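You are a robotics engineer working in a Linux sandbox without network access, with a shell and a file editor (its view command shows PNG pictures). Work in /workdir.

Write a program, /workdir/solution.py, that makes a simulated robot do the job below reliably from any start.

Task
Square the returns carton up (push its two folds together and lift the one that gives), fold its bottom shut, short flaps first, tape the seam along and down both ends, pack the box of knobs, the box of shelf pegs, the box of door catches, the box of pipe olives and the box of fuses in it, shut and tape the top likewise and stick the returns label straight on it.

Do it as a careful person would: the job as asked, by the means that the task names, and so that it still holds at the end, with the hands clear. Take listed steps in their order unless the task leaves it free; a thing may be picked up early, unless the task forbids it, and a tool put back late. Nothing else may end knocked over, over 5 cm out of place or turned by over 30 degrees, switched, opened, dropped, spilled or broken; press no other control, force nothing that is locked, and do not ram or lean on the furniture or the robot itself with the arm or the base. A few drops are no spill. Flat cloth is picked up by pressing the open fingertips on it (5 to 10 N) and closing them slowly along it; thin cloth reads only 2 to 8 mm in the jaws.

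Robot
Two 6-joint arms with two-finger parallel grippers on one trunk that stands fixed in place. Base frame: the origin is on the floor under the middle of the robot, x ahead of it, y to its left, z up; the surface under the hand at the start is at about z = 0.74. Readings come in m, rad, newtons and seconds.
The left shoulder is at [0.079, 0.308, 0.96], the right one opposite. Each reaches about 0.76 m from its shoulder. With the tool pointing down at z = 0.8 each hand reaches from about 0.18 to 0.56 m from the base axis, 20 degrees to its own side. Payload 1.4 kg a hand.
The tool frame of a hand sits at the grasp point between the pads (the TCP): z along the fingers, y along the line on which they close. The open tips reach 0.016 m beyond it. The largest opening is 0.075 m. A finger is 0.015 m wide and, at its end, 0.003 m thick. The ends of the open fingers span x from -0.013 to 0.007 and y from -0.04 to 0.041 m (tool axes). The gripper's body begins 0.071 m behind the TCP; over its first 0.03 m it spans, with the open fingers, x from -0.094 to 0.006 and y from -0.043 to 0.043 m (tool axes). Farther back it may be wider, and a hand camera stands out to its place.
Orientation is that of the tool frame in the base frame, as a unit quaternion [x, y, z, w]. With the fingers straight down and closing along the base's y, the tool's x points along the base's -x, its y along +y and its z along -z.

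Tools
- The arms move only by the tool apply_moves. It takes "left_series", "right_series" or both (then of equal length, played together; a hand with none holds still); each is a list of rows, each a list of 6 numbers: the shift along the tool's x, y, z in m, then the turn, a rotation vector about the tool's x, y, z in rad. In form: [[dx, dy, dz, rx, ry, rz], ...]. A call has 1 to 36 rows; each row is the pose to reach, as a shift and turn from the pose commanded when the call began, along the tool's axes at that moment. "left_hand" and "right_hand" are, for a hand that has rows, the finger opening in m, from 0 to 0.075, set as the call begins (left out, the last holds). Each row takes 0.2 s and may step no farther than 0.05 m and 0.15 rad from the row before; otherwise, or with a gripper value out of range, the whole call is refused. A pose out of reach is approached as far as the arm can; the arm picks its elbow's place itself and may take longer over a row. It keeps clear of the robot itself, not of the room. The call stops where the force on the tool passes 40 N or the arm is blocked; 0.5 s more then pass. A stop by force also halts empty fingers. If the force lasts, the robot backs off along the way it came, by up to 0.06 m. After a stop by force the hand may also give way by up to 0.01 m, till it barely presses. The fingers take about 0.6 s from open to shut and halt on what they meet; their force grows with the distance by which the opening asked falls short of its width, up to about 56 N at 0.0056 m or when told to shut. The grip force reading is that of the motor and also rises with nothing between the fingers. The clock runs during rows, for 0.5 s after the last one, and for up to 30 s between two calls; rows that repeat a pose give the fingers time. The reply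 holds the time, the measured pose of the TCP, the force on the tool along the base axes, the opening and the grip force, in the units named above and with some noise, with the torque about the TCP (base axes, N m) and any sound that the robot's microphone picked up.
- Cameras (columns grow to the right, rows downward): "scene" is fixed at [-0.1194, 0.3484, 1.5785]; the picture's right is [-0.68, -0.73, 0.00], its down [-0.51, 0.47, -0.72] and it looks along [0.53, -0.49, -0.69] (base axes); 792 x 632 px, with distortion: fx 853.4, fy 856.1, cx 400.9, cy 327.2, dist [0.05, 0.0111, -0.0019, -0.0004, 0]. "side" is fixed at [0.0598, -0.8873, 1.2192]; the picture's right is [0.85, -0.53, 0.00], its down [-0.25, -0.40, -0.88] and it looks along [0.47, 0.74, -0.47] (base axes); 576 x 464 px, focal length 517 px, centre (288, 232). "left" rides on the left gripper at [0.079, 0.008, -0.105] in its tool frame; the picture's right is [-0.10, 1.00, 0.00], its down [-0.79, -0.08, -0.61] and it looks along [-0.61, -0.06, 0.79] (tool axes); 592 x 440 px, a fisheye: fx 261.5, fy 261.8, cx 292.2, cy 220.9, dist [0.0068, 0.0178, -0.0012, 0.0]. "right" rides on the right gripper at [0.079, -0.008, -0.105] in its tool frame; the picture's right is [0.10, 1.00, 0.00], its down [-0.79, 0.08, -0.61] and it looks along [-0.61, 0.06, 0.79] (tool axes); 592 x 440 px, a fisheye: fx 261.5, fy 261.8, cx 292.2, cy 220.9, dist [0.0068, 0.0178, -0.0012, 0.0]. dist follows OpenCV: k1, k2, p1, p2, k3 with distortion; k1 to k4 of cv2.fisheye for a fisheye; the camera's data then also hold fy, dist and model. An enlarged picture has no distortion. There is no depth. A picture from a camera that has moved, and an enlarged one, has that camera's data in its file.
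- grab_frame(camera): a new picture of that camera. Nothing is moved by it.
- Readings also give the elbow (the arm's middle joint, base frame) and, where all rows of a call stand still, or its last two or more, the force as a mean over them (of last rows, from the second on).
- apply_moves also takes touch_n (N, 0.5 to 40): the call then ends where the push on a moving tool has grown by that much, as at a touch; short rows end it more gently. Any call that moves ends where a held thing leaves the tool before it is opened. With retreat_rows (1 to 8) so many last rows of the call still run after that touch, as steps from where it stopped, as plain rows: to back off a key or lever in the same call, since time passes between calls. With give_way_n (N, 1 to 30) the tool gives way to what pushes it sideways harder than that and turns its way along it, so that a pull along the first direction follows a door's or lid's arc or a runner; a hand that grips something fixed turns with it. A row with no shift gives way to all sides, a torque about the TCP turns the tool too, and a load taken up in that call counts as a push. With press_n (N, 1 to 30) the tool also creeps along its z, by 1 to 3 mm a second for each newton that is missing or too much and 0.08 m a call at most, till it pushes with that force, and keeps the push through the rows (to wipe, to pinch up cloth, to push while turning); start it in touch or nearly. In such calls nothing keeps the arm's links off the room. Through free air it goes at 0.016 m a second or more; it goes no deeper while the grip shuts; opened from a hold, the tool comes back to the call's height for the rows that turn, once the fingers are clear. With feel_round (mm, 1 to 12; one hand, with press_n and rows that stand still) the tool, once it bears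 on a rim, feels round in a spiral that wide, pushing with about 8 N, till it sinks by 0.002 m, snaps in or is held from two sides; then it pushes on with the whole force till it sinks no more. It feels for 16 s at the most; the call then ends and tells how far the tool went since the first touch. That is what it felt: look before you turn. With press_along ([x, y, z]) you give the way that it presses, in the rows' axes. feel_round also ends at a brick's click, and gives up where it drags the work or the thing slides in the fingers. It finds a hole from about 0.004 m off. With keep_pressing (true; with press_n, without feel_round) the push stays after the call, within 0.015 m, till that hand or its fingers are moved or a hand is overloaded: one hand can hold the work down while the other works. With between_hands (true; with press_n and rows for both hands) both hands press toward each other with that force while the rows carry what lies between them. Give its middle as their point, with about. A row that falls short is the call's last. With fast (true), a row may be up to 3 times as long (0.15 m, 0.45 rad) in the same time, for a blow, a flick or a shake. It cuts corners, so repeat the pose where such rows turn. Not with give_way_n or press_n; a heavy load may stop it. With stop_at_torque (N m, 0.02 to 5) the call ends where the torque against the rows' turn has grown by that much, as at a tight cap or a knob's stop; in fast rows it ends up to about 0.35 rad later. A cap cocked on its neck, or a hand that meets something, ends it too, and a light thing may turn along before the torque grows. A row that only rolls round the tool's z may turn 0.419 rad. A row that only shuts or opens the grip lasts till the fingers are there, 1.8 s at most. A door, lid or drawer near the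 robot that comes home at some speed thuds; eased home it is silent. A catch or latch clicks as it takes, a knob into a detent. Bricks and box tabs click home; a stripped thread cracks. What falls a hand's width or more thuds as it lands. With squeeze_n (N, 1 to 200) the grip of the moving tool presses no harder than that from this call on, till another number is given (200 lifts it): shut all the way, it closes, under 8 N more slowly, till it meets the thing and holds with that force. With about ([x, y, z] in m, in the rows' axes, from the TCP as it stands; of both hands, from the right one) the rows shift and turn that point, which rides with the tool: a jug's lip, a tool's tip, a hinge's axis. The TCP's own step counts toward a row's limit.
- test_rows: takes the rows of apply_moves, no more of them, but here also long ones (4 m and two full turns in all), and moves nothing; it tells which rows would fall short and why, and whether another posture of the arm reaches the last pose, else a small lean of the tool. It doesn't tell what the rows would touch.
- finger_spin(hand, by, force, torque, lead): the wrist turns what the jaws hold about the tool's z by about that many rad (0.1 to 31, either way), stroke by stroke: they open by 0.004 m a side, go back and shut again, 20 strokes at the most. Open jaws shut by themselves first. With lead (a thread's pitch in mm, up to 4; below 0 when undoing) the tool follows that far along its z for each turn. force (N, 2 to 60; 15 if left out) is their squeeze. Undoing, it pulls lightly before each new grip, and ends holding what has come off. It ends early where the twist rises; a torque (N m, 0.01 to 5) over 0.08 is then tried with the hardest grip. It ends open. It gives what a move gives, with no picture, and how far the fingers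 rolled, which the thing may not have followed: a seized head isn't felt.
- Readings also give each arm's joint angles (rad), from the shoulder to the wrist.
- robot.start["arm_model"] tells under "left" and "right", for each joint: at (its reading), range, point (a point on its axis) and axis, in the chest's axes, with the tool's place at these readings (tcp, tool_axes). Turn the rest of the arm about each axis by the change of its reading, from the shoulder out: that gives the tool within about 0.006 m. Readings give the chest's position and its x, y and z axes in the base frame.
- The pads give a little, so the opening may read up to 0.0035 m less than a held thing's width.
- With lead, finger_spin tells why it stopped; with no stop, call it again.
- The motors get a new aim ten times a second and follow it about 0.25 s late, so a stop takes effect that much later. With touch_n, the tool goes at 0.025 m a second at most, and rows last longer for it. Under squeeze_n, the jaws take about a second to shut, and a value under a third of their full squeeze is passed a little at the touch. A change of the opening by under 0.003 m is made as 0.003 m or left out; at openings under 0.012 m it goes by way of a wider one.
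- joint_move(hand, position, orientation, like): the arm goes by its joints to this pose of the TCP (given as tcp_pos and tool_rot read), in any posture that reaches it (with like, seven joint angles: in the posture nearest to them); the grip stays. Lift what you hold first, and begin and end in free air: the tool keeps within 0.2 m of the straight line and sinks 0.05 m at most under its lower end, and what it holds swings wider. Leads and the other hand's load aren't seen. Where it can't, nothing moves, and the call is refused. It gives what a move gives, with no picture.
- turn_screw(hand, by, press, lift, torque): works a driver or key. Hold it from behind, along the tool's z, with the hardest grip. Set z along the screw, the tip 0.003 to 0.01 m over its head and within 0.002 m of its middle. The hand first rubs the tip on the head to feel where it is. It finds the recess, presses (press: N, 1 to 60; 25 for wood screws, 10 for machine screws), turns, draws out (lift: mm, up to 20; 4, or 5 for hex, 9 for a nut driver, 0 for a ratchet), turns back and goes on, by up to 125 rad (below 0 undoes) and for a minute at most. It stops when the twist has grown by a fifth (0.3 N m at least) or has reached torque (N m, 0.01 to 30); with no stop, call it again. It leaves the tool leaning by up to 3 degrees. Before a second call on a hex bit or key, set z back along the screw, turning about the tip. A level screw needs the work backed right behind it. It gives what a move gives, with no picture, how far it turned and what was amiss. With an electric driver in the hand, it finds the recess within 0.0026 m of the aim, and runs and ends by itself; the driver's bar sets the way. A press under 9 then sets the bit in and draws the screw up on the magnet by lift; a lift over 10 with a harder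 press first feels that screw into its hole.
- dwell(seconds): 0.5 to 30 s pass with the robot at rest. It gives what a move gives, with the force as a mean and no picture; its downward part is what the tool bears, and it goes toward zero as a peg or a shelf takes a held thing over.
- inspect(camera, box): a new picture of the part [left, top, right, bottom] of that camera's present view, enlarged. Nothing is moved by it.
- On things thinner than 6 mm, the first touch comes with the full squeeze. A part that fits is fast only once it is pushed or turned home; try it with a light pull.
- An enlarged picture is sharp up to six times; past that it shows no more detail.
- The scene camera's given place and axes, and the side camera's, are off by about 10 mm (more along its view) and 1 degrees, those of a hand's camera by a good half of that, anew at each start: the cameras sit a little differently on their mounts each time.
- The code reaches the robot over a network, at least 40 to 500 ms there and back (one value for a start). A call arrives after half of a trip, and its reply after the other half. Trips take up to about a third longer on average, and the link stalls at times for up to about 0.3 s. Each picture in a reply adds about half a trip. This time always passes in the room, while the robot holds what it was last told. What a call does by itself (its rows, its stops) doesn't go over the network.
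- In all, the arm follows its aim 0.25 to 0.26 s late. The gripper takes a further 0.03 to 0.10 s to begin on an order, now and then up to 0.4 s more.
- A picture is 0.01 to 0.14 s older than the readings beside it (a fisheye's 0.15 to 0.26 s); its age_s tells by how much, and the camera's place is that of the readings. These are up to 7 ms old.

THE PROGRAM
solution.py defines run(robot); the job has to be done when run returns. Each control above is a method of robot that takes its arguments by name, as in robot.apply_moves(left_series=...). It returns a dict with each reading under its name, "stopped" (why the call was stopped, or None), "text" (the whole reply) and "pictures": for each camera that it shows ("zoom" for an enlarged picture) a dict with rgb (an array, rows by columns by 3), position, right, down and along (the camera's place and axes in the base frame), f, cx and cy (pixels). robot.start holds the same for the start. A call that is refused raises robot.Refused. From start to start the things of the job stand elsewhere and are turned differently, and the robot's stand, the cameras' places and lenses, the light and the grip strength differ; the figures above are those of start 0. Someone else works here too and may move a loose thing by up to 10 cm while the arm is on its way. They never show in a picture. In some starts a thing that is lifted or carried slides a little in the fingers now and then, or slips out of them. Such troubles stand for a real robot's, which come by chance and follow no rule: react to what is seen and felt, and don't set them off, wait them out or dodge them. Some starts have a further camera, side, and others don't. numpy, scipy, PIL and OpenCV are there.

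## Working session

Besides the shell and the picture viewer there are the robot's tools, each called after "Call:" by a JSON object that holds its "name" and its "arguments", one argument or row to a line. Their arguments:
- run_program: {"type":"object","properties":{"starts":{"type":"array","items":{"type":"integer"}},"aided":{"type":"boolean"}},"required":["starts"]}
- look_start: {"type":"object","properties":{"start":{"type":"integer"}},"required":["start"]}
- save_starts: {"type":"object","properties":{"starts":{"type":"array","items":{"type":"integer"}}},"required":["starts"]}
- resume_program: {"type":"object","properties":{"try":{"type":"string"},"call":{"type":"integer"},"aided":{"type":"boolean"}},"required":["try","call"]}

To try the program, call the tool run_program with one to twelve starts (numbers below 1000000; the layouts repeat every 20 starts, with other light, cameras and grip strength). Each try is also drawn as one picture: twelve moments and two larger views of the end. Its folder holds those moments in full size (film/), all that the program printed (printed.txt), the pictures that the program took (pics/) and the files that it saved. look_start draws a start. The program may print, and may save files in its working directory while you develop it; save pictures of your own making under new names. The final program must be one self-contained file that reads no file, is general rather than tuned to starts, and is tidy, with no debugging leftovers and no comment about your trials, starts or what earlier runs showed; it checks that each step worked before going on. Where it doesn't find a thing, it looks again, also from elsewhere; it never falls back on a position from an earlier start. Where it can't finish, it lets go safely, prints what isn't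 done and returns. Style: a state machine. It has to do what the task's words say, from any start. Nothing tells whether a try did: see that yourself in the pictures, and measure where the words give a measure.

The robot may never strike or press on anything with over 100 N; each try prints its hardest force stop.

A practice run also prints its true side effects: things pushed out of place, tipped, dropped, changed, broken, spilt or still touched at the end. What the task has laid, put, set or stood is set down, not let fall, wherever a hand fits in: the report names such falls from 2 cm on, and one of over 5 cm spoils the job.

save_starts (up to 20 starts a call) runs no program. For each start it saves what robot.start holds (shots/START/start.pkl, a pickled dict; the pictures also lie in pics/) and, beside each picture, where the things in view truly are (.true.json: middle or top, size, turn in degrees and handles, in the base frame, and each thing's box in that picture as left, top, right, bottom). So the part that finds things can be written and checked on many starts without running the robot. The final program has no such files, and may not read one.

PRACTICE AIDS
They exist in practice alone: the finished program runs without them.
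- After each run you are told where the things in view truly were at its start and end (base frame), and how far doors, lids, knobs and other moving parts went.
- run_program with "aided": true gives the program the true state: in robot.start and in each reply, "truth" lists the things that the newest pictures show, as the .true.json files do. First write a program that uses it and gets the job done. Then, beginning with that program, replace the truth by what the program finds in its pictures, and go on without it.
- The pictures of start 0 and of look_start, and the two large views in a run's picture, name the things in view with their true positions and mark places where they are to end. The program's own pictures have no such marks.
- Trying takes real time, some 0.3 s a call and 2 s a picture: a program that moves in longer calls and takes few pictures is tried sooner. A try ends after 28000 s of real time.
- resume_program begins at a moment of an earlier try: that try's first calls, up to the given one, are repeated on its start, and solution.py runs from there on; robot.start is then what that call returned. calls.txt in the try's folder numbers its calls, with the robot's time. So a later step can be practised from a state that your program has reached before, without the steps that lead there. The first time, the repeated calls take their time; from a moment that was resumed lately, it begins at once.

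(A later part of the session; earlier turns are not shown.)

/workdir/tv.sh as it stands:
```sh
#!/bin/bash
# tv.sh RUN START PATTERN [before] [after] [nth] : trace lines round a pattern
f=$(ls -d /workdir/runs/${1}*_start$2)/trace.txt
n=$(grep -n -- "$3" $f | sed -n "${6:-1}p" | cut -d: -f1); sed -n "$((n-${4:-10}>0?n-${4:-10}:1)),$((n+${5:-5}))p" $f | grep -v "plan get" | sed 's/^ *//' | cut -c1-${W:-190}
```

```bash
cd /workdir; for f in runs/06[123]*/trace.txt; do awk -v f=$(basename $(dirname $f)) '/gun to/{g=$0; n=0; on=1} on&&/w=[0-9]+\/[0-9]+/{n++; match($0,/w=[0-9]+\/[0-9]+/); ws=ws" "substr($0,RSTART+2,RLENGTH-2); if(/stopped/)ws=ws" STOP"} on&&n>0&&/see (confirm|find)/{match($0,/ p \[.*/); print f, g, "|", ws, "|", substr($0,RSTART,70); on=0; ws=""}' $f; done | sed 's/  */ /g; s/gun to//' | cut -c1-190
```

```text
061_start61  [ 0.662 -0.598 0.769] 27.0 [-0.195] [46.] [-1] [-26.] | 22/60 22/60 22/59 | p [ 0.536 -0.628 0.77 ] yaw 22.7 TRUE [0.537, -0.625, 0.769] 22.0 0
061_start82  [ 0.709 -0.511 0.769] 36.0 [-0.195] [34.] [-1] [0.] | 22/60 22/60 22/60 | p [ 0.572 -0.56 0.769] yaw 37.1 TRUE [0.572, -0.553, 0.769] 37.0 0
061_start82  [ 0.716 -0.578 0.769] 14.0 [-0.195] [10.] [-1] [-12.] | 22/60 22/60 22/60 | p [ 0.573 -0.571 0.769] yaw 14.8 TRUE [0.57, -0.569, 0.769] 14.0 0
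061_start84  [ 0.623 -0.679 0.769] 17.0 [-0.195] [34.] [-1] [0.] | 22/53 22/53 22/53 | p [ 0.477 -0.679 0.769] yaw 16.9 TRUE [0.476, -0.672, 0.769] 17.0 0
062_start100  [ 0.597 -0.642 0.769] 23.0 [-0.195] [22.] [-1] [0.] | 22/56 22/56 22/56 | p [ 0.448 -0.659 0.769] yaw 22.0 TRUE [0.449, -0.653, 0.769] 21.0 0
062_start106  [ 0.679 -0.581 0.769] 29.0 [-0.195] [0.] [1] [-26.] | 22/51 22/51 22/51 | p [ 0.557 -0.62 0.769] yaw 26.0 TRUE [0.554, -0.621, 0.769] 25.0 0
062_start112  [ 0.629 -0.66 0.769] 19.0 [-0.195] [0.] [1] [-40.] | 38/58 22/55 22/56 | p [ 0.481 -0.658 0.769] yaw 17.5 TRUE [0.538, -0.724, 0.769] 22.0 0
062_start112  [ 0.596 -0.688 0.769] 20.0 [-0.195] [0.] [1] [-26.] | 22/59 22/59 22/58 | p [ 0.466 -0.702 0.769] yaw 13.1 TRUE [0.466, -0.7, 0.769] 12.0 0
062_start113  [ 0.649 -0.599 0.769] 21.0 [-0.195] [10.] [-1] [0.] | 22/53 22/53 22/52 | p [ 0.503 -0.608 0.77 ] yaw 21.7 TRUE [0.495, -0.6, 0.769] 21.0 0
062_start121  [ 0.601 -0.685 0.769] 17.0 [-0.195] [46.] [-1] [-26.] | 22/60 22/60 22/60 | p [ 0.474 -0.693 0.769] yaw 12.5 TRUE [0.477, -0.69, 0.769] 12.0 0
062_start124  [ 0.624 -0.672 0.769] 18.0 [-0.195] [22.] [-1] [0.] | 22/53 22/52 22/53 | p [ 0.476 -0.672 0.77 ] yaw 18.3 TRUE [0.475, -0.666, 0.769] 18.0 0
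062_start124  [ 0.679 -0.724 0.769] -2.0 [-0.195] [34.] [-1] [0.] | 22/53 22/53 22/53 | p [ 0.542 -0.676 0.769] yaw -2.9 TRUE [0.542, -0.671, 0.769] -4.0 0
062_start125  [ 0.6 -0.612 0.769] 21.0 [-0.195] [0.] [-1] [0.] | 22/51 22/51 22/51 | p [ 0.462 -0.616 0.768] yaw 17.8 TRUE [0.457, -0.615, 0.769] 17.0 0
062_start128  [ 0.634 -0.548 0.769] 28.0 [-0.195] [10.] [-1] [0.] | 22/56 22/56 22/56 | p [ 0.488 -0.579 0.769] yaw 28.7 TRUE [0.479, -0.576, 0.769] 28.0 0
062_start128  [ 0.679 -0.649 0.769] -12.0 [-0.195] [34.] [-1] [0.] | 22/56 22/56 22/56 | p [ 0.551 -0.58 0.77 ] yaw -12.3 TRUE [0.547, -0.576, 0.769] -13.0 
062_start131  [ 0.487 -0.597 0.769] 10.0 [-0.195] [0.] [-1] [0.] | 22/55 22/55 22/56 | p [ 0.35 -0.575 0.769] yaw 8.8 TRUE [0.35, -0.571, 0.769] 9.0 0
062_start131  [ 0.514 -0.559 0.769] 0.0 [-0.195] [0.] [-1] [0.] | 22/55 22/55 22/55 | p [ 0.381 -0.513 0.769] yaw -0.9 TRUE [0.381, -0.508, 0.769] -1.0 0
062_start134  [ 0.632 -0.666 0.769] 20.0 [-0.195] [46.] [-1] [0.] | 22/52 22/52 22/52 | p [ 0.485 -0.676 0.769] yaw 20.2 TRUE [0.488, -0.671, 0.769] 20.0 0
062_start134  [ 0.693 -0.69 0.769] 10.0 [-0.195] [46.] [-1] [0.] | 22/52 22/52 22/52 | p [ 0.547 -0.672 0.769] yaw 10.4 TRUE [0.549, -0.666, 0.769] 10.0 0
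063_start141  [ 0.657 -0.601 0.769] 27.0 [-0.195] [34.] [1] [-26.] | 22/59 22/59 22/59 | p [ 0.525 -0.629 0.767] yaw 25.7 TRUE [0.528, -0.626, 0.769] 26.0 0
063_start141  [ 0.751 -0.718 0.769] 17.0 [-0.195] [22.] [1] [-26.] | 22/60 22/60 22/59 | p [ 0.612 -0.75 0.772] yaw 26.0 TRUE [0.647, -0.747, 0.769] 21.0 0
063_start141  [ 0.751 -0.718 0.769] 17.0 [-0.275] [10.] [1] [-40.] | 38/59 22/60 STOP 22/60 22/60 | see find tape gun: nothing
063_start146  [ 0.711 -0.549 0.769] 29.0 [-0.195] [10.] [1] [-26.] | 22/50 22/51 22/51 | p [ 0.58 -0.587 0.769] yaw 23.7 TRUE [0.578, -0.588, 0.769] 23.0 0
063_start146  [ 0.708 -0.549 0.769] 29.0 [-0.195] [34.] [1] [0.] | 22/51 22/51 | p [ 0.579 -0.567 0.77 ] yaw 31.5 TRUE [0.578, -0.562, 0.769] 31.0 0
063_start150  [ 0.594 -0.588 0.769] 31.0 [-0.195] [10.] [-1] [0.] | 22/52 22/52 22/52 | p [ 0.449 -0.625 0.769] yaw 30.7 TRUE [0.452, -0.617, 0.769] 30.0 0
063_start150  [ 0.592 -0.641 0.769] 10.0 [-0.195] [10.] [-1] [0.] | 22/52 22/52 22/52 | p [ 0.445 -0.625 0.769] yaw 10.9 TRUE [0.448, -0.619, 0.769] 10.0 0
063_start152  [ 0.625 -0.664 0.769] 19.0 [-0.195] [0.] [1] [-40.] | 38/59 22/59 STOP 22/59 22/59 | see find tape gun: nothing
063_start160  [ 0.594 -0.645 0.769] 23.0 [-0.195] [22.] [-1] [0.] | 22/56 22/56 22/56 | p [ 0.447 -0.662 0.769] yaw 23.1 TRUE [0.446, -0.655, 0.769] 23.0 0
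063_start160  [ 0.652 -0.696 0.769] 3.0 [-0.195] [46.] [-1] [0.] | 22/56 22/56 22/57 | p [ 0.509 -0.66 0.769] yaw 3.4 TRUE [0.51, -0.655, 0.769] 3.0 0
063_start169  [ 0.654 -0.562 0.769] 31.0 [-0.195] [34.] [-1] [0.] | 22/55 22/56 22/57 | p [ 0.51 -0.598 0.77 ] yaw 31.6 TRUE [0.51, -0.587, 0.769] 31.0 0
063_start176  [ 0.581 -0.621 0.769] 23.0 [-0.195] [10.] [-1] [0.] | 22/60 22/60 22/60 | p [ 0.438 -0.639 0.769] yaw 23.6 TRUE [0.438, -0.632, 0.769] 23.0 0
063_start178  [ 0.667 -0.616 0.769] 20.0 [-0.195] [22.] [-1] [0.] | 22/51 22/51 22/50 | p [ 0.519 -0.628 0.77 ] yaw 20.7 TRUE [0.52, -0.62, 0.769] 20.0 0
063_start178  [ 0.695 -0.644 0.769] 10.0 [-0.195] [22.] [-1] [0.] | 22/51 22/51 22/51 | p [ 0.547 -0.626 0.769] yaw 11.0 TRUE [0.546, -0.618, 0.769] 11.0 0
063_start179  [ 0.672 -0.518 0.769] 37.0 [-0.195] [0.] [1] [-12.] | 22/53 22/53 22/53 | p [ 0.541 -0.574 0.771] yaw 33.7 TRUE [0.538, -0.572, 0.769] 33.0 0
```

```bash
cd /workdir; grep -H -E "left the (tool|left|right)" runs/05*/trace.txt runs/06*/trace.txt | grep '!!!' | cut -c1-150; for s in 155 169; do echo "## $s"; grep -E "^===|!!!|gun to|plan (shift|lay)" runs/063_start$s/trace.txt | tail -22 | cut -c1-140; done
```

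```text
runs/051_start5/trace.txt:!!! TROUBLE CLEAR stopped in row 6 (right hand): the held thing left the tool
runs/053_start10/trace.txt:!!! TROUBLE BOTTOM_TAPE stopped in row 7 (right hand): the held thing left the tool
runs/058_start27/trace.txt:!!! TROUBLE BOTTOM_TAPE stopped in row 6 (right hand): the held thing left the tool
runs/062_start100/trace.txt:!!! TROUBLE PACK stopped in row 12 (right hand): the held thing left the tool
runs/062_start131/trace.txt:!!! TROUBLE BOTTOM_TAPE stopped in row 1 (right hand): the held thing left the tool
runs/063_start141/trace.txt:!!! TROUBLE STOW stopped in row 6 (right hand): the held thing left the tool
runs/063_start152/trace.txt:!!! TROUBLE BOTTOM_TAPE stopped in row 6 (right hand): the held thing left the tool
runs/063_start155/trace.txt:!!! TROUBLE BOTTOM_TAPE stopped in row 7 (right hand): the held thing left the tool
runs/063_start169/trace.txt:!!! TROUBLE BOTTOM_TAPE stopped in row 19 (right hand): the held thing left the tool
## 155
=== SURVEY call 0 t=0.0 real 0
=== CLEAR call 29 t=36.2 real 95
=== SQUARE call 75 t=105.4 real 251
=== STAND call 96 t=142.2 real 345
=== BOTTOM_SHORT call 113 t=168.1 real 412
=== BOTTOM_LONG call 157 t=215.2 real 547
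=== BOTTOM_TAPE call 198 t=269.2 real 678
!!! TROUBLE BOTTOM_TAPE stopped in row 7 (right hand): the held thing left the tool
=== BOTTOM_TAPE call 226 t=305.2 real 765
  plan shift the gun: -1.0000 (0 of 1)
!!! TROUBLE BOTTOM_TAPE the arms can't shift the gun
=== BOTTOM_TAPE call 247 t=325.4 real 826
  plan shift the gun: -1.0000 (0 of 1)
!!! TROUBLE BOTTOM_TAPE the arms can't shift the gun
## 169
=== SURVEY call 0 t=0.0 real 0
=== CLEAR call 33 t=46.0 real 112
=== SQUARE call 139 t=203.2 real 450
=== STAND call 160 t=245.2 real 552
=== BOTTOM_SHORT call 179 t=275.7 real 621
=== BOTTOM_LONG call 251 t=366.4 real 874
=== BOTTOM_TAPE call 298 t=430.2 real 1039
  plan shift the gun: 0.9812 (8 of 9)
  gun to [ 0.654 -0.562  0.769] 31.0 [-0.195] [34.] [-1] [0.]
  plan lay the gun down: 1.0077 (14 of 14)
!!! TROUBLE BOTTOM_TAPE stopped in row 19 (right hand): the held thing left the tool
=== BOTTOM_TAPE call 414 t=580.7 real 1486
  plan shift the gun: 0.9528 (3 of 4)
  gun to [ 0.65  -0.566  0.769] 31.0 [-0.195] [0.] [-1] [-40.]
!!! TROUBLE BOTTOM_TAPE the right hand doesn't get down round the tape gun
=== BOTTOM_TAPE call 437 t=608.8 real 1552
  plan shift the gun: 0.9535 (5 of 6)
  gun to [ 0.65  -0.566  0.769] 31.0 [-0.195] [0.] [-1] [-40.]
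!!! TROUBLE BOTTOM_TAPE the tape gun isn't where it was thought to be
```

```bash
cd /workdir; sed -n '/^class Gun/,/^class Carton/p' src/d_things.py | head -120; sed -n '/^class Thing/,/^class Gun/p' src/d_things.py | head -90; cat src/b_room.py
```

```text
class Gun(Thing):
    round = (1, 2)
    heart = HUB
    period = 2 * math.pi
    weight, middle, squeeze = 4.0, GUN_MIDDLE, 200

    def __init__(self):
        super().__init__(pose((0, 0, TABLE + GUN_HEIGHT)), (0.31, 0.02, 0.058), RED)

    def blocks(self):
        return [block(self.T @ pose(HANDLE), 0.124, 0.019, 0.028),
                block(self.T @ pose(HUB), 0.073, 0.073, 0.05), block(self.T @ pose(HUB), 0.1075, 0.1075, 0.048)]

    def bounds(self):
        return [block(self.T @ pose(HANDLE), 0.124, 0.02, 0.03), block(self.T @ pose((-0.072, 0.05, 0)), 0.168, 0.124, 0.058)]

    def balls(self):
        return np.array([(0, 0, z, 0.013) for z in (-0.016, 0.016)] + [(-0.035, 0.015, 0, 0.026)]
                        + [(*(HUB + 0.027 * heading(a)), 0.031) for a in np.arange(6) * math.pi / 3]
                        + [(x, HANDLE[1], 0, 0.018) for x in (-0.18, -0.215, -0.25, -0.282)])

    def likeness(self, inner, outer, part):
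        return np.where(part == 2, TAPE(inner), RED(inner) * (1 - RED(outer)))

    def merit(self, fit):
        """The roll looks alike from all sides, so the handle has to be seen."""
        handle = np.concatenate(fit.met)[fit.part == 0] > 0.3
        return min(fit.share, 0.2 + handle.sum() / (len(handle) + 2))


class HeldGun(Gun):
    """The gun in the fingers. It is moved along its own axes, and turned about the grip."""

    def __init__(self, tool, grip):
        super().__init__()
        self.T, self.pivot = tool @ inv(grip), pose(origin(grip))

    def moved(self, by):
        return self.placed(self.T @ nudged(self.pivot, by) @ inv(self.pivot))


# The carton's frame: origin in the middle between its walls, x along the long walls, z along the tube.
# Sides 0 to 3 face +x, +y, -x and -y. Ends are 1 (toward +z) and -1. A flap's angle is 0 when it
# stands straight and a right angle when it is shut.
LENGTH, WIDTH, BOARD = 0.24, 0.17, 0.0036
HINGE = (0.047, 0.0505)
FLAP, SLIT = 0.0862, 0.003
SHORT, LONG = (0, 2), (1, 3)
SHUT, FLAT = math.pi / 2, rad(2)
LID = HINGE[1] + BOARD / 2
CARTON_WEIGHT = 1.1
KRAFT, KRAFT_TONE = Colour((3.0, 5.5), (50, 74), (0.3, 1.0)), vec(4.7, 0.225, 0.43)


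class Carton(Thing):
class Thing:
    """Something made of blocks, with most of its colour round its heart. The parts named in round are drums."""
    round = ()
    heart = NOWHERE
    period = math.pi

    def __init__(self, T, size, colour):
        self.T, self.size, self.colour = T, np.asarray(size), colour

    def placed(self, T):
        thing = object.__new__(type(self))
        thing.__dict__.update(self.__dict__, T=T)
        return thing

    def moved(self, by):
        return self.placed(nudged(self.T, by))

    def postures(self):
        """The thing in each of the ways that it can lie on the table."""
        return [self]

    def blocks(self):
        return [block(self.T, *self.size)]

    def bounds(self):
        """Blocks to keep clear of; the first is the part that is gripped."""
        return self.blocks()

    def seamless(self):
        """For each block, those of its faces (-x, +x, -y, +y, -z, +z) whose edges don't show."""
        return np.zeros((len(self.blocks()), 6), bool)

    def surface(self, tones):
        """How much some tones look like the thing."""
        return self.colour(tones)

    def likeness(self, inner, outer, part):
        """How much the tones on the two sides of a step in a picture look like those at the thing's edge."""
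        return self.colour(inner) * (1 - self.colour(outer))

    def merit(self, fit):
        """How surely a fit shows the thing, from 0 to 1."""
        return fit.share


# The tape gun's frame: origin in the roller's middle, x from the handle to the roller, y toward the roll,
# z up when it lies on its side plate.
GUN_HEIGHT, ROLLER = 0.029, 0.012
GUN_MIDDLE, HANDLE, HUB = vec(-0.14, 0.045, 0), vec(-0.233, 0.0335, 0), vec(-0.106, 0.059, 0)
RED = Colour((3.2, 5.4), (20, 44), (0.7, 3))
TAPE = Colour((3.4, 5.4), (54, 74), (0.78, 3))


class Gun(Thing):


# ----------------------------------------------------------------------------
# Keeping clear. The arms are chains of balls, the things in the room are blocks.
# ----------------------------------------------------------------------------
TABLE = 0.74


def block(T, *size):
    """A block round the origin of T."""
    return T, vec(*size) / 2


def corners(blocks):
    signs = np.hstack(choices(*[(-1, 1)] * 3))
    return np.concatenate([at(T, signs * half) for T, half in blocks])


def spread(blocks):
    """Twenty-five points across the middle of each block."""
    return np.concatenate([at(T, np.hstack(choices(*[np.linspace(-1, 1, 5)] * 2, [0])) * half) for T, half in blocks])


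FIXTURES = {"robot": [block(pose((0.03, 0, 0.6)), 0.265, 0.92, 0.6), block(pose((-0.05, 0, 1.2)), 0.1, 0.1, 1)],
            "table": [block(pose((0.7, 0, TABLE - 0.1)), 1.2, 3, 0.2)]}


def off_blocks(P, blocks):
    """Distance from points to the nearest of some blocks, below zero inside."""
    flat = P.reshape(-1, 3).T
    least = np.full(flat.shape[1], 1.0)
    for T, half in blocks:
        d = np.abs(T[:3, :3].T @ (flat - T[:3, 3:])) - half[:, None]
        out = np.maximum(d, 0)
        least = np.minimum(least, np.sqrt((out * out).sum(0)) + np.minimum(d.max(0), 0))
    return least.reshape(P.shape[:-1])


def off_balls(P, radii, middles, sizes):
    """For each posture, the least gap between two sets of balls."""
    if P.ndim > middles.ndim == 2 and len(P) > 1 and P.size * len(sizes) > 6e6:
        return np.concatenate([off_balls(half, radii, middles, sizes) for half in np.array_split(P, 2)])
    square = dot(P, P)[..., None] + dot(middles, middles)[..., None, :] - 2 * P @ np.swapaxes(middles, -1, -2)
    return (np.sqrt(np.maximum(square, 0)) - radii[:, None] - sizes).min((-1, -2))


def gaps_of(balls, solid, touched=(), gripped=(), other=None):
    """The least gap of an arm in each posture, to itself, to blocks and to other balls. The fingertips and
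    what they hold may meet the blocks that are touched, the whole fingers those that are gripped."""
    P, radii = balls
    first = FORE.start - 3
    least = off_balls(P[..., BODY.start:, :], radii[BODY.start:], P[..., :4, :], radii[:4])
    for blocks, last in ((solid, None), (touched, TIPS.start), (gripped, FINGERS.start)):
        if len(blocks):
            least = np.minimum(least, (off_blocks(P[..., first:last, :], blocks) - radii[first:last]).min(-1))
    if len(radii) > FINGERS.stop:
        held, arm = slice(FINGERS.stop, None), slice(FORE.stop)
        least = np.minimum(least, off_balls(P[..., held, :], radii[held], P[..., arm, :], radii[arm]))
    if other is not None:
        least = np.minimum(least, off_balls(P, radii, *other))
    return least


def joint_line(a, b, step=0.04):
    return np.linspace(a, b, 2 + int(np.abs(b - a).max() / step))


def joint_distance(a, b):
    return norm((a - b) * (1, 1, 0.8, 0.5, 0.4, 0.25))


def route(start, goal, gaps, margin):
    """Postures along a way through joint space that keeps the margin, but for near its two ends; or None."""
    ends = np.array([start, goal])
    at_ends = np.minimum(gaps(ends) - 0.002, margin)
    rng = np.random.default_rng(0)

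    def free(a, b):
        Q = joint_line(a, b)
        need = np.minimum(margin, (at_ends + 0.06 * joint_distance(Q[:, None], ends)).min(1))
        return bool((gaps(Q) >= need).all())

    def branch(tree, i):
        return [] if i < 0 else branch(tree, tree[1][i]) + [tree[0][i]]

    def shortened(way):
        for _ in range(40):
            if len(way) < 3:
                break
            i, j = np.sort(rng.choice(len(way) - 1, 2, replace=False))
            a, b = (way[k] + (way[k + 1] - way[k]) * rng.choice([0, rng.random(), 1]) for k in (i, j))
            if free(a, b):
                way = way[:i + 1] + [a, b] + way[j + 1:]
                way = [q for k, q in enumerate(way) if k == 0 or joint_distance(q, way[k - 1]) > 1e-9]
        return np.concatenate([[start]] + [joint_line(a, b)[1:] for a, b in zip(way, way[1:])])

    if free(start, goal):
        return joint_line(start, goal)
    trees = [([start], [-1]), ([goal], [-1])]
    for turn in range(900):
        grown, other = trees[turn % 2], trees[1 - turn % 2]
        wish = ends[rng.integers(2)] + rng.normal(size=6) * rng.choice([0.15, 0.4, 0.9])
        wish = np.clip(wish, JOINT_LOW + 0.08, JOINT_HIGH - 0.08)
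        i = int(np.argmin(joint_distance(np.array(grown[0]), wish)))
        new = grown[0][i] + (wish - grown[0][i]) * min(1.0, 0.4 / joint_distance(wish, grown[0][i]))
        if not free(grown[0][i], new):
            continue
        grown[0].append(new)
        grown[1].append(i)
        j = int(np.argmin(joint_distance(np.array(other[0]), new)))
        if free(new, other[0][j]):
            way = branch(grown, len(grown[0]) - 1) + branch(other, j)[::-1]
            return shortened(way if turn % 2 == 0 else way[::-1])
    return None
```

```bash
cd /workdir; for p in "051 5" "053 10" "058 27" "062 100" "062 131"; do set -- $p; echo "#### $p"; W=200 ./tv.sh $1 $2 "left the tool" 4 9 | grep -v -E "^(taping|plan|===|!!!)" | cut -c1-200; done
```

```text
#### 051 5
[37] t=59.5 r p=[648,-3,791] e=[18,5,24] a=5 F=[-8,-6,14] w=74
[38] t=60.8 r p=[646,-3,788] e=[16,5,21] a=5 F=[-18,-9,21] w=75
[39] t=62.5 r p=[632,-10,762] e=[2,-2,-4] a=2 F=[-33,-16,10] w=75
[40] t=65.2 r p=[641,-7,775] e=[11,1,8] a=4 F=[4,2,2] w=64/10
[41] t=68.3 r p=[655,-16,903] e=[34,4,89] a=17 F=[3,1,0] w=34 | stopped: stopped in row 6 (right hand): the held thing left the tool; the commanded pose is now the measured one
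[42] t=69.7 l p=[409,165,958] e=[0,2,0] a=0 F=[1,-1,0] w=75 r p=[657,-13,909] e=[3,3,6] a=1 F=[3,1,0] w=14
[43] t=71.0 l p=[409,165,958] e=[0,2,0] a=0 F=[1,-1,1] w=75
see find pipe olives [47] sc+si+le+ri share 0.69 n 68 0.36/0.85/0.85 p [0.674 0.012 0.755] yaw 129.5 TRUE [0.68, 0.011, 0.756] 127.0 0
[48] t=76.0 l p=[325,-72,1002] e=[1,1,-1] a=0 F=[1,1,0] w=75 r p=[401,-345,914] e=[-1,1,-3] a=0 F=[2,0,0] w=0
see watch [52] sc+si+le+ri share 0.98 n 668 0.97/1.00/0.96/0.99 p [ 0.414 -0.279  0.747] wall [ 0.414 -0.194  0.742] yaw -90.0 up 0.00 corner 2 flaps [0, 0, -1, -1] TRUE [0.425, -0.195, 0.742] yaw -90
site [ 0.39 -0.15  0.74] -57.0 0.0
site [ 0.448 -0.155  0.74 ] -54.0 0.0
#### 053 10
[265] t=354.5 r p=[384,-636,765] e=[1,0,-2] a=0 F=[0,0,1] w=22/52
[266] t=355.8 r p=[375,-640,812] e=[0,-1,-4] a=1 F=[1,0,-5] w=22/52
[267] t=359.2 r p=[436,-595,882] e=[0,0,0] a=0 F=[2,-2,0] w=0 | stopped: stopped in row 7 (right hand): the held thing left the tool; the commanded pose is now the measured one
[268] t=360.2 l p=[430,-2,998] e=[1,0,0] a=1 F=[2,0,2] w=0 r p=[453,-578,905] e=[5,5,9] a=3 F=[-1,-1,-2] w=0
[269] t=361.5 l p=[430,-2,997] e=[0,0,-1] a=0 F=[1,-1,1] w=0
see find tape gun [273] sc+si+le+ri share 0.81 n 177 0.90/0.89/0.62 p [ 0.471 -0.579  0.769] yaw 51.9 TRUE [0.466, -0.589, 0.769] 51.0 0
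[274] t=366.2 l p=[426,-6,992] e=[3,0,-10] a=1 F=[3,0,1] w=0 r p=[342,-291,964] e=[1,-2,-1] a=1 F=[0,-1,0] w=0
see watch [278] sc+si+le+ri share 0.97 n 524 0.90/0.99/0.98/0.98 p [ 0.4   -0.138  0.876] wall [ 0.327 -0.186  0.877] yaw -57.0 up 1.00 corner 90 flaps [100, 51, 87, 52] TRUE [0.33, -0.193, 0.876] yaw
see watch [282] sc+si+le+ri share 0.97 n 521 0.90/0.99/0.97/0.97 p [ 0.4   -0.138  0.876] wall [ 0.327 -0.186  0.877] yaw -57.0 up 1.00 corner 90 flaps [100, 51, 87, 52] TRUE [0.33, -0.193, 0.876] yaw
pinch centre 1 right 0.0163 [0.1   0.    0.074] [-0.77  0.   -0.64]
#### 058 27
[224] t=350.2 r p=[516,-653,764] e=[2,3,-3] a=0 F=[-2,2,0] w=54
[225] t=351.4 r p=[516,-660,770] e=[3,-4,3] a=1 F=[3,-1,-1] w=54
[226] t=352.6 r p=[516,-658,767] e=[2,-2,0] a=1 F=[2,-3,0] w=54
[227] t=354.1 r p=[515,-657,765] e=[2,-1,-2] a=0 F=[3,-2,0] w=22/57
[228] t=355.9 r p=[474,-668,801] e=[17,-5,22] a=5 F=[1,0,0] w=0 | stopped: stopped in row 6 (right hand): the held thing left the tool; the commanded pose is now the measured one
[229] t=356.8 l p=[424,-15,995] e=[0,0,-3] a=0 F=[0,-1,1] w=0 r p=[482,-667,810] e=[9,1,8] a=3 F=[2,-3,-1] w=0
[230] t=358.2 l p=[424,-15,995] e=[0,0,-3] a=0 F=[0,0,0] w=0
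see find tape gun [233] sc+le+ri share 0.78 n 151 0.74/0.94/- p [ 0.547 -0.628  0.767] yaw 21.4 TRUE [0.542, -0.63, 0.769] 21.0 0
[234] t=363.6 l p=[423,-19,994] e=[1,0,-8] a=1 F=[1,0,0] w=0 r p=[337,-257,1012] e=[1,-1,-1] a=0 F=[2,-1,0] w=0
see watch [237] sc+le+ri share 0.95 n 554 0.93/0.97/0.98 p [ 0.398 -0.151  0.877] wall [ 0.326 -0.2    0.877] yaw -54.9 up 1.00 corner 89 flaps [84, 52, 90, 53] TRUE [0.329, -0.202, 0.876] yaw -55.0 t
see watch [240] sc+le+ri share 0.93 n 566 0.92/0.95/0.95 p [ 0.398 -0.151  0.877] wall [ 0.326 -0.2    0.877] yaw -54.9 up 1.00 corner 89 flaps [81, 52, 91, 53] TRUE [0.329, -0.202, 0.876] yaw -55.0 t
[241] t=371.3 r p=[490,-663,838] e=[-2,-1,2] a=0 F=[-3,5,0] w=54
#### 062 100
[497] t=685.6 r p=[351,105,768] e=[0,-1,0] a=0 F=[2,3,0] w=48/15
[498] t=687.0 r p=[348,104,814] e=[0,-2,-4] a=1 F=[-2,-2,-2] w=48/13
[499] t=690.4 r p=[451,-152,975] e=[-3,-2,-2] a=0 F=[3,2,0] w=48/11
see watch [501] sc+ri share 0.94 m 0.94 n 267 0.97/0.89 p [ 0.458 -0.148  0.791] wall [ 0.389 -0.2    0.791] yaw -55.5 up 1.00 corner 92 flaps [-1, 0, 0, -1] TRUE [0.528, -0.097, 0.792] yaw -56.0 tilt
[502] t=695.4 r p=[462,-146,797] e=[6,4,7] a=2 F=[1,1,0] w=18 | stopped: stopped in row 12 (right hand): the held thing left the tool; the commanded pose is now the measured one
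[505] t=697.7 l p=[268,502,999] e=[0,0,0] a=0 F=[0,-1,0] w=0 r p=[461,-145,796] e=[0,0,0] a=0 F=[-2,0,0] w=0
[506] t=698.9 l p=[268,502,999] e=[0,0,0] a=0 F=[0,0,0] w=0
[507] t=700.3 r p=[462,-145,856] e=[1,0,0] a=0 F=[0,0,-1] w=0
see find shelf pegs [510] sc+le+ri share 0.84 m 0.94 n 38 0.84 p [ 0.46  -0.153  0.756] yaw 123.2 TRUE [0.458, -0.154, 0.761] -56.0 3
[511] t=705.2 l p=[378,76,1033] e=[1,0,-1] a=0 F=[-2,0,-1] w=0 r p=[359,-200,1027] e=[0,0,0] a=0 F=[1,-1,1] w=0
see watch [514] sc+le+ri share 0.96 m 0.96 n 467 0.98/0.96/0.94 p [ 0.458 -0.147  0.791] wall [ 0.389 -0.199  0.791] yaw -55.4 up 1.00 corner 92 flaps [0, 1, 0, -1] TRUE [0.528, -0.096, 0.792] yaw -56
packing shelf pegs 0.0917 (31, np.float64(-0.006075585813744952))
#### 062 131
[258] t=316.1 r p=[302,-595,765] e=[-1,0,-2] a=0 F=[-2,1,2] w=22/55
[259] t=317.3 r p=[296,-596,817] e=[3,0,1] a=1 F=[-1,2,-2] w=27
[260] t=319.3 r p=[272,-602,809] e=[0,0,0] a=0 F=[-1,0,0] w=0 | stopped: stopped in row 1 (right hand): the held thing left the tool; the commanded pose is now the measured one
[263] t=321.7 l p=[411,84,1017] e=[0,-1,0] a=0 F=[2,0,1] w=0 r p=[313,-599,840] e=[8,1,8] a=3 F=[0,0,-1] w=0
[264] t=322.9 l p=[411,84,1017] e=[0,-1,0] a=0 F=[1,0,1] w=0
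see find tape gun: nothing
[269] t=326.3 r p=[336,-582,881] e=[0,1,-1] a=1 F=[-2,2,0] w=0
see find tape gun [273] sc+si+le+ri share 0.63 m 0.53 n 112 0.96/0.10 p [ 0.337 -0.588  0.769] yaw 7.9 TRUE [0.336, -0.586, 0.769] 9.0 0
[274] t=329.3 r p=[316,-593,882] e=[1,0,0] a=0 F=[0,2,0] w=0
see find tape gun [278] sc+si+le+ri share 0.92 m 0.73 n 86 0.92 p [ 0.336 -0.591  0.769] yaw 9.0 TRUE [0.336, -0.586, 0.769] 9.0 0
[279] t=334.5 l p=[413,78,1019] e=[1,0,0] a=0 F=[-1,1,-2] w=0 r p=[361,-270,1000] e=[-1,0,-1] a=1 F=[1,0,0] w=0
```

View /workdir/runs/063_start155/film/11_330s.png

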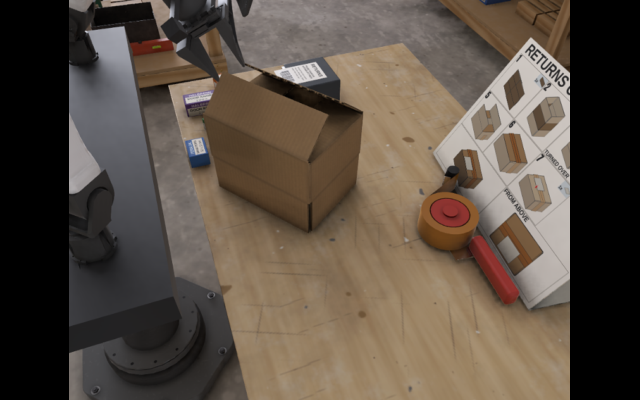

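```bash
cd /workdir; W=170 ./tv.sh 063 169 "gun to" 0 9 2;  W=170 ./tv.sh 063 169 "gun to" 0 9 3; ls runs/063_start169/see | grep -i gun | tail; ls runs/063_start169/pics | tail -30 | tr '\n' ' '
```

```text
gun to [ 0.65  -0.566  0.769] 31.0 [-0.195] [0.] [-1] [-40.]
[419] t=589.8 r p=[566,-548,864] e=[0,0,0] a=0 F=[-3,1,-1] w=54
[420] t=591.9 r p=[610,-586,829] e=[0,0,3] a=1 F=[0,-1,1] w=54
see confirm tape gun [423] sc+si+ri share 0.80 m 0.80 n 163 0.88/0.62 p [ 0.66  -0.541  0.767] yaw 71.4 TRUE [0.655, -0.544, 0.769] 71.0 0
[424] t=594.0 r p=[628,-589,805] e=[-1,-1,2] a=0 F=[-5,2,0] w=54
[425] t=595.2 r p=[630,-588,804] e=[1,0,1] a=0 F=[-4,1,0] w=54
[426] t=596.5 r p=[646,-596,767] e=[-8,1,-5] a=2 q=0.63/0.61 F=[-3,2,1] w=54
[427] t=597.6 r p=[666,-605,798] e=[13,-9,26] a=4 q=0.56/0.60 F=[2,-3,5] w=54
[428] t=598.9 r p=[630,-588,815] e=[7,-1,4] a=2 F=[4,-2,0] w=54
!!! TROUBLE BOTTOM_TAPE the right hand doesn't get down round the tape gun
gun to [ 0.65  -0.566  0.769] 31.0 [-0.195] [0.] [-1] [-40.]
[442] t=617.1 r p=[566,-544,866] e=[0,0,0] a=0 F=[-2,0,0] w=54
[443] t=619.2 r p=[609,-582,828] e=[-2,0,2] a=0 F=[-1,0,1] w=54
see confirm tape gun [446] sc+si+ri share 0.85 m 0.85 n 112 0.85 p [ 0.67  -0.539  0.767] yaw 74.6 TRUE [0.665, -0.542, 0.769] 74.0 0
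!!! TROUBLE BOTTOM_TAPE the tape gun isn't where it was thought to be
[447] t=621.1 l p=[411,51,1031] e=[0,0,-1] a=0 F=[2,0,1] w=30 r p=[608,-583,827] e=[-1,0,-2] a=0 F=[2,0,0] w=54
[448] t=622.4 l p=[411,51,1031] e=[0,0,-1] a=0 F=[2,-1,0] w=30 r p=[608,-583,826] e=[-1,0,-2] a=0 F=[1,-1,0] w=54
[449] t=627.3 l p=[411,51,1032] e=[0,0,0] a=0 F=[0,0,-1] w=30 r p=[365,-316,957] e=[0,0,0] a=0 F=[2,-2,1] w=54
[450] t=628.8 l p=[412,50,1035] e=[1,0,0] a=0 F=[0,0,-1] w=30 r p=[339,-286,977] e=[2,-1,-1] a=1 F=[2,-2,0] w=54
see watch [454] sc+si+le+ri share 0.92 m 0.92 n 628 0.93/0.87/0.94/0.96 p [ 0.424 -0.159  0.877] wall [ 0.355 -0.211  0.878] yaw -50.8 up 1.00 corner 88 flaps [90, 89, 90
0319_105_confirm_tape_gun.jpg
0319_105_confirm_tape_gun.pkl
0324_107_confirm_tape_gun.jpg
0324_107_confirm_tape_gun.pkl
0409_121_find_tape_gun.jpg
0409_121_find_tape_gun.pkl
0423_127_confirm_tape_gun.jpg
0423_127_confirm_tape_gun.pkl
0446_133_confirm_tape_gun.jpg
0446_133_confirm_tape_gun.pkl
480_zoom.json 480_zoom.png 481_zoom.json 481_zoom.png 482_left.json 482_left.png 483_right.json 483_right.png 484_zoom.json 484_zoom.png 485_zoom.json 485_zoom.png 486_left.json 486_left.png 487_right.json 487_right.png 490_zoom.json 490_zoom.png 491_zoom.json 491_zoom.png 492_right.json 492_right.png 497_zoom.json 497_zoom.png 498_zoom.json 498_zoom.png 499_left.json 499_left.png 500_right.json 500_right.png 
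```

```bash
cd /workdir; sed -n '/^class Linkage/,$p' src/a_geom.py | head -150; grep -n "TIPS\|^FINGERS\|^BODY\|^FORE\|^HAND_BALLS" src/a_geom.py | head; cat rv.py
```

```text
class Linkage:
    """Where an arm truly is for its joints' readings. Its errors are those of its stand (a shift and a tilt),
    of its six readings and of its camera's mount (a shift and a turn along the tool's axes), and how much
    its large and its small joints give beyond their motors."""

    def __init__(self, hand, errors=np.zeros(19)):
        self.base = pose(SHOULDER[hand] + errors[:3], rot((*errors[3:5], 0)))
        self.offset, self.mount, self.give = errors[5:11], errors[11:17], np.repeat(errors[17:], 3)

    def sag(self, Q):
        return self.offset + self.give / STIFFNESS * own_weight(Q)

    def chain(self, Q):
        """A point on each joint's axis, the axes, and the tool's pose."""
        q = np.moveaxis(Q + self.sag(Q), -1, 0)
        B = self.base[:3, :3]
        out, across, up = heading(q[0]) @ B.T, heading(q[0] + math.pi / 2) @ B.T, B[:, 2]

        def link(angle):
            return times(np.sin(angle), out) + times(np.cos(angle), up)

        pitch = q[1] + q[2] + q[3]
        shoulder = origin(self.base) + SHOULDER_OUT * out
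        elbow = shoulder + UPPER_ARM * link(q[1])
        wrist = elbow + FOREARM * link(q[1] + q[2] - FOREARM_BEND)
        ahead, under = link(pitch), link(pitch + math.pi / 2)
        centre = wrist + WRIST_LINK * ahead
        z = times(np.cos(q[4]), ahead) - times(np.sin(q[4]), across)
        side = np.cross(z, under)
        x = times(np.cos(q[5]), under) + times(np.sin(q[5]), side)
        R = columns(x, np.cross(z, x), z)
        points = np.stack(np.broadcast_arrays(origin(self.base), shoulder, elbow, wrist, centre, centre), -2)
        turns = np.stack(np.broadcast_arrays(up, across, across, across, under, z), -2)
        return points, turns, pose(centre + R @ WRIST_TO_TCP, R)

    def forward(self, Q):
        return self.chain(Q)[2]

    def torques(self, Q, wrench):
        """The joints' torques for a force and a torque at the TCP."""
        points, turns, T = self.chain(Q)
        force, torque = wrench[..., None, :3], wrench[..., None, 3:]
        return dot(turns, torque + np.cross(origin(T)[..., None, :] - points, force))

    def step(self, Q, nudge):
        """A small turn of the joints that gives a small shift and turn of the tool, as far as that is cheap."""
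        weights = vec(1, 1, 1, 0.15, 0.15, 0.15)
        J = self.torques(Q, np.diag(weights))
        return J.T @ np.linalg.solve(J @ J.T + 0.035 ** 2 * np.eye(6), weights * nudge)

    def inverse(self, T):
        """Elbow-up readings for a tool pose, and how far (rad) they stay from their limits."""
        T = inv(self.base) @ T
        cx, cy, cz = np.moveaxis(at(T, -WRIST_TO_TCP), -1, 0)
        yaw = np.arctan2(cy, cx)
        out = times(np.cos(yaw), T[..., 0, :3]) + times(np.sin(yaw), T[..., 1, :3])
        across = times(np.cos(yaw), T[..., 1, :3]) - times(np.sin(yaw), T[..., 0, :3])
        pitch = (np.arctan2(out[..., 2], T[..., 2, 2]) + 0.5) % (2 * math.pi) - 0.5
        r = np.hypot(cx, cy) - SHOULDER_OUT - WRIST_LINK * np.sin(pitch)
        h = cz - WRIST_LINK * np.cos(pitch)
        cos_bend = (r * r + h * h - UPPER_ARM ** 2 - FOREARM ** 2) / (2 * UPPER_ARM * FOREARM)
        bend = np.arccos(np.clip(cos_bend, -1, 1))
        upper = np.arctan2(r, h) - np.arctan2(FOREARM * np.sin(bend), UPPER_ARM + FOREARM * np.cos(bend))
        Q = vec(yaw, upper, bend + FOREARM_BEND, pitch - upper - bend - FOREARM_BEND,
                np.arcsin(np.clip(-across[..., 2], -1, 1)), np.arctan2(across[..., 0], across[..., 1]))
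        Q = Q - self.sag(Q - self.sag(Q - self.offset))
        spare = np.minimum(Q - JOINT_LOW, JOINT_HIGH - Q)
        spare[..., 2] = np.minimum(spare[..., 2], 4 * (0.995 - cos_bend))
        return Q, spare.min(-1)

    def camera(self, Q, mounted=HAND_CAMERA):
        return self.forward(Q) @ nudged(mounted, self.mount)

    def balls(self, Q, width, held=NO_BALLS):
        """Middles and radii of the balls that stand for the arm and for what it holds."""
        points, turns, T = self.chain(Q)
        shoulder, elbow, wrist, centre = np.moveaxis(points[..., 1:5, :], -2, 0)
        across, under = turns[..., 1, :], turns[..., 4, :]
        line = unit(wrist - elbow)
        forearm = pose(elbow, columns(line, across, np.cross(line, across)) @ rot(Y, FOREARM_BEND))
        fingers = FINGER_BALLS + (0, width / 2, 0, 0)
        fingers[1::2, 1] *= -1
        tool = np.vstack([HAND_BALLS, fingers, held])
        middles = [np.stack([shoulder + (elbow - shoulder) * s for s in np.linspace(0, 1, 6)], -2),
                   all_at(forearm, FOREARM_BALLS[:, :3]),
                   np.stack([centre - 0.062 * under, 0.35 * wrist + 0.65 * centre - 0.015 * under], -2), all_at(T, tool[:, :3])]
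        return np.concatenate(middles, -2), np.concatenate([[0.042] * 5, [0.047], FOREARM_BALLS[:, 3], [0.038, 0.04], tool[:, 3]])


AS_READ = {hand: Linkage(hand) for hand in HANDS}


def tip_at(p, R):
    """The tool's pose with its fingertips at p."""
    return pose(p - R @ TIP, R)
200:HAND_BALLS = np.array([(-0.044, 0, -0.166, 0.036), (-0.044, 0, -0.128, 0.034), (-0.044, 0, -0.092, 0.036),
206:FOREARM_BALLS = np.array([(0.027, y, 0.051, 0.05) for y in (-0.035, 0.035)]
208:FORE, BODY, CAMERA, FINGERS, TIPS = (slice(*s) for s in ((6, 13), (15, 25), (18, 21), (25, 37), (31, 37)))
"""review helpers: from rv import *; job,views,fit=see('051',5,'0036')"""
import sys,os,glob,pickle
sys.path.insert(0,'/workdir')
exec(''.join(open(f).read() for f in sorted(glob.glob('/workdir/src/*.py'))))
def note(*a): print(*a)
class R0:
    Refused=Exception
def rundir(run,start): return glob.glob(f'/workdir/runs/{run}*_start{start}')[0]
def see(run,start,call,k=0):
    f=sorted(glob.glob(f'{rundir(run,start)}/see/{int(call):04d}_*.pkl'))[k]
    d=pickle.load(open(f,'rb'));job=revive(d['job'],R0());views=unplain(d['views'])
    for v,im in zip(views,d['images']):
        v.rgb=cv2.imdecode(im,1);v.tone=np.log(cv2.GaussianBlur(v.rgb.astype(np.float32),(0,0),0.7)+8)@TONES
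        R=pickle.load(open('/workdir/tmp/tones.pkl','rb'))
        v.tone-=v.cast if hasattr(v,'cast') else (R[start,v.camera]['kraft']-KRAFT_TONE)*(0,1,1) if (start,v.camera) in R else 0
    return job,views,unplain(d['fit'])
def cp(run,start,call): return revive(pickle.load(open(glob.glob(f'{rundir(run,start)}/cp_{int(call):04d}_*')[0],'rb'))['job'],R0())
def tile(ims,cols,w=520,out='/workdir/tmp/a.png'):
    ims=[cv2.resize(i,(w,int(w*ims[0].shape[0]/ims[0].shape[1])),interpolation=cv2.INTER_AREA if i.shape[1]>w else cv2.INTER_CUBIC) for i in ims]
    ims+=[0*ims[0]]*(-len(ims)%cols)
    cv2.imwrite(out,np.vstack([np.hstack(ims[i:i+cols]) for i in range(0,len(ims),cols)])[:,:,::-1])
def mark(im,uv,c=(0,255,0),s=1,o=(0,0),r=2):
    for p in np.reshape(uv,(-1,2)): cv2.circle(im,tuple((((p-o+0.5)*s-0.5)*16).astype(int).tolist()),int(16*r),c,-1,cv2.LINE_AA,4)
def pic(run,start,call):
    d=rundir(run,start);calls=[int(l.split()[0]) for l in open(d+'/calls.txt') if 'grab_frame' in l or 'inspect' in l]
    fs=sorted(glob.glob(d+'/pics/*.png'),key=lambda f:int(os.path.basename(f).split('_')[0]))[-len(calls):]
    return cv2.imread(fs[calls.index(call)])[:,:,::-1].copy()
```

```bash
cd /workdir; grep -n "free_places\|squeeze" src/*.py | grep -v "^src/k_tape" | cut -c1-200; sed -n '/^class Box/,/^class Gun/p' src/d_things.py | head -50
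```

```text
src/d_things.py:79:    weight, middle, squeeze = 4.0, GUN_MIDDLE, 200
src/d_things.py:211:    weight, middle, squeeze = 1.0, NOWHERE, 15
src/g_bench.py:275:        self.grip({hand: 0}, squeeze_n=thing.squeeze)
src/g_bench.py:316:    def free_places(self, thing, places, margin, but=(), also=()):
src/i_boxes.py:63:        places = places[self.free_places(box, places, margin, but, [*also, *gun])]
src/i_boxes.py:106:            free = self.free_places(box, places, 0.015, [name]) & self.free_places(box, between(box.T, places, 0.5), 0.008, [name])
src/j_carton.py:245:        self.move({hand: poses(np.linspace(3, low, 6))}, speed=0.06, grip={hand: 0}, squeeze_n=10)
src/j_carton.py:264:        self.grip({hand: 0}, squeeze_n=40)
src/l_label.py:52:        self.grip({"left": 0}, squeeze_n=30)
class Box(Thing):
    """One of the small boxes: coloured, with white print."""
    weight, middle, squeeze = 1.0, NOWHERE, 15

    def __init__(self, name, order=(0, 1, 2)):
        size, colour = np.take(BOXES[name][0], order), BOXES[name][1]
        super().__init__(pose((0, 0, TABLE + size[2] / 2)), size, colour)
        self.name, self.faded = name, Colour(colour.bright, colour.hue, (0.8 * colour.strength[0], 3))

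    def postures(self):
        """Flat, on a side, and on end."""
        return [Box(self.name, order) for order in ((0, 1, 2), (0, 2, 1), (1, 2, 0))]

    def balls(self):
        return np.array([(k * (self.size[0] / 2 - 0.017), 0, 0, 0.024) for k in (-1, 0, 1)])

    def surface(self, tones):
        return np.maximum(self.colour(tones), 0.6 * PRINT(tones))

    def likeness(self, inner, outer, part):
        return np.maximum(self.faded(inner), 0.7 * PRINT(inner)) * (1 - self.colour(outer)) * (1 - 0.7 * PRINT(outer))

    def merit(self, fit):
        """From afar its thin coloured border hardly shows, so the colours in and round its outline count too."""
        inner, outer = (np.concatenate(tones) for tones in zip(*(outline.tones() for outline in fit.outlines)))
        both = min(1, self.faded(inner).mean() / 0.1) * min(1, PRINT(inner).mean() / 0.1)
        return 0.7 * fit.share + 0.35 * both * (1 - 2 * self.colour(outer).mean())


class Label(Thing):
    """The label on its feeder. Its x runs from the end that stands out to the end that sticks."""

    def __init__(self):
        super().__init__(pose((0, 0, TABLE + 0.075)), (0.114, 0.076, 0.0004), WHITE)

    def bounds(self):
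        return [self.blocks()[0], block(self.T @ pose((0.026, 0, -0.038)), 0.106, 0.12, 0.074)]


LABEL_BITE = vec(-0.04, 0, 0)


class HeldLabel(Label):
    """The label in the fingers, as three leaves that droop one after the other."""

    def __init__(self, T, bends=rad([13, 6])):
        super().__init__()
        self.T, self.bends, self.colour = T, bends, PRINT

    def moved(self, by):
```

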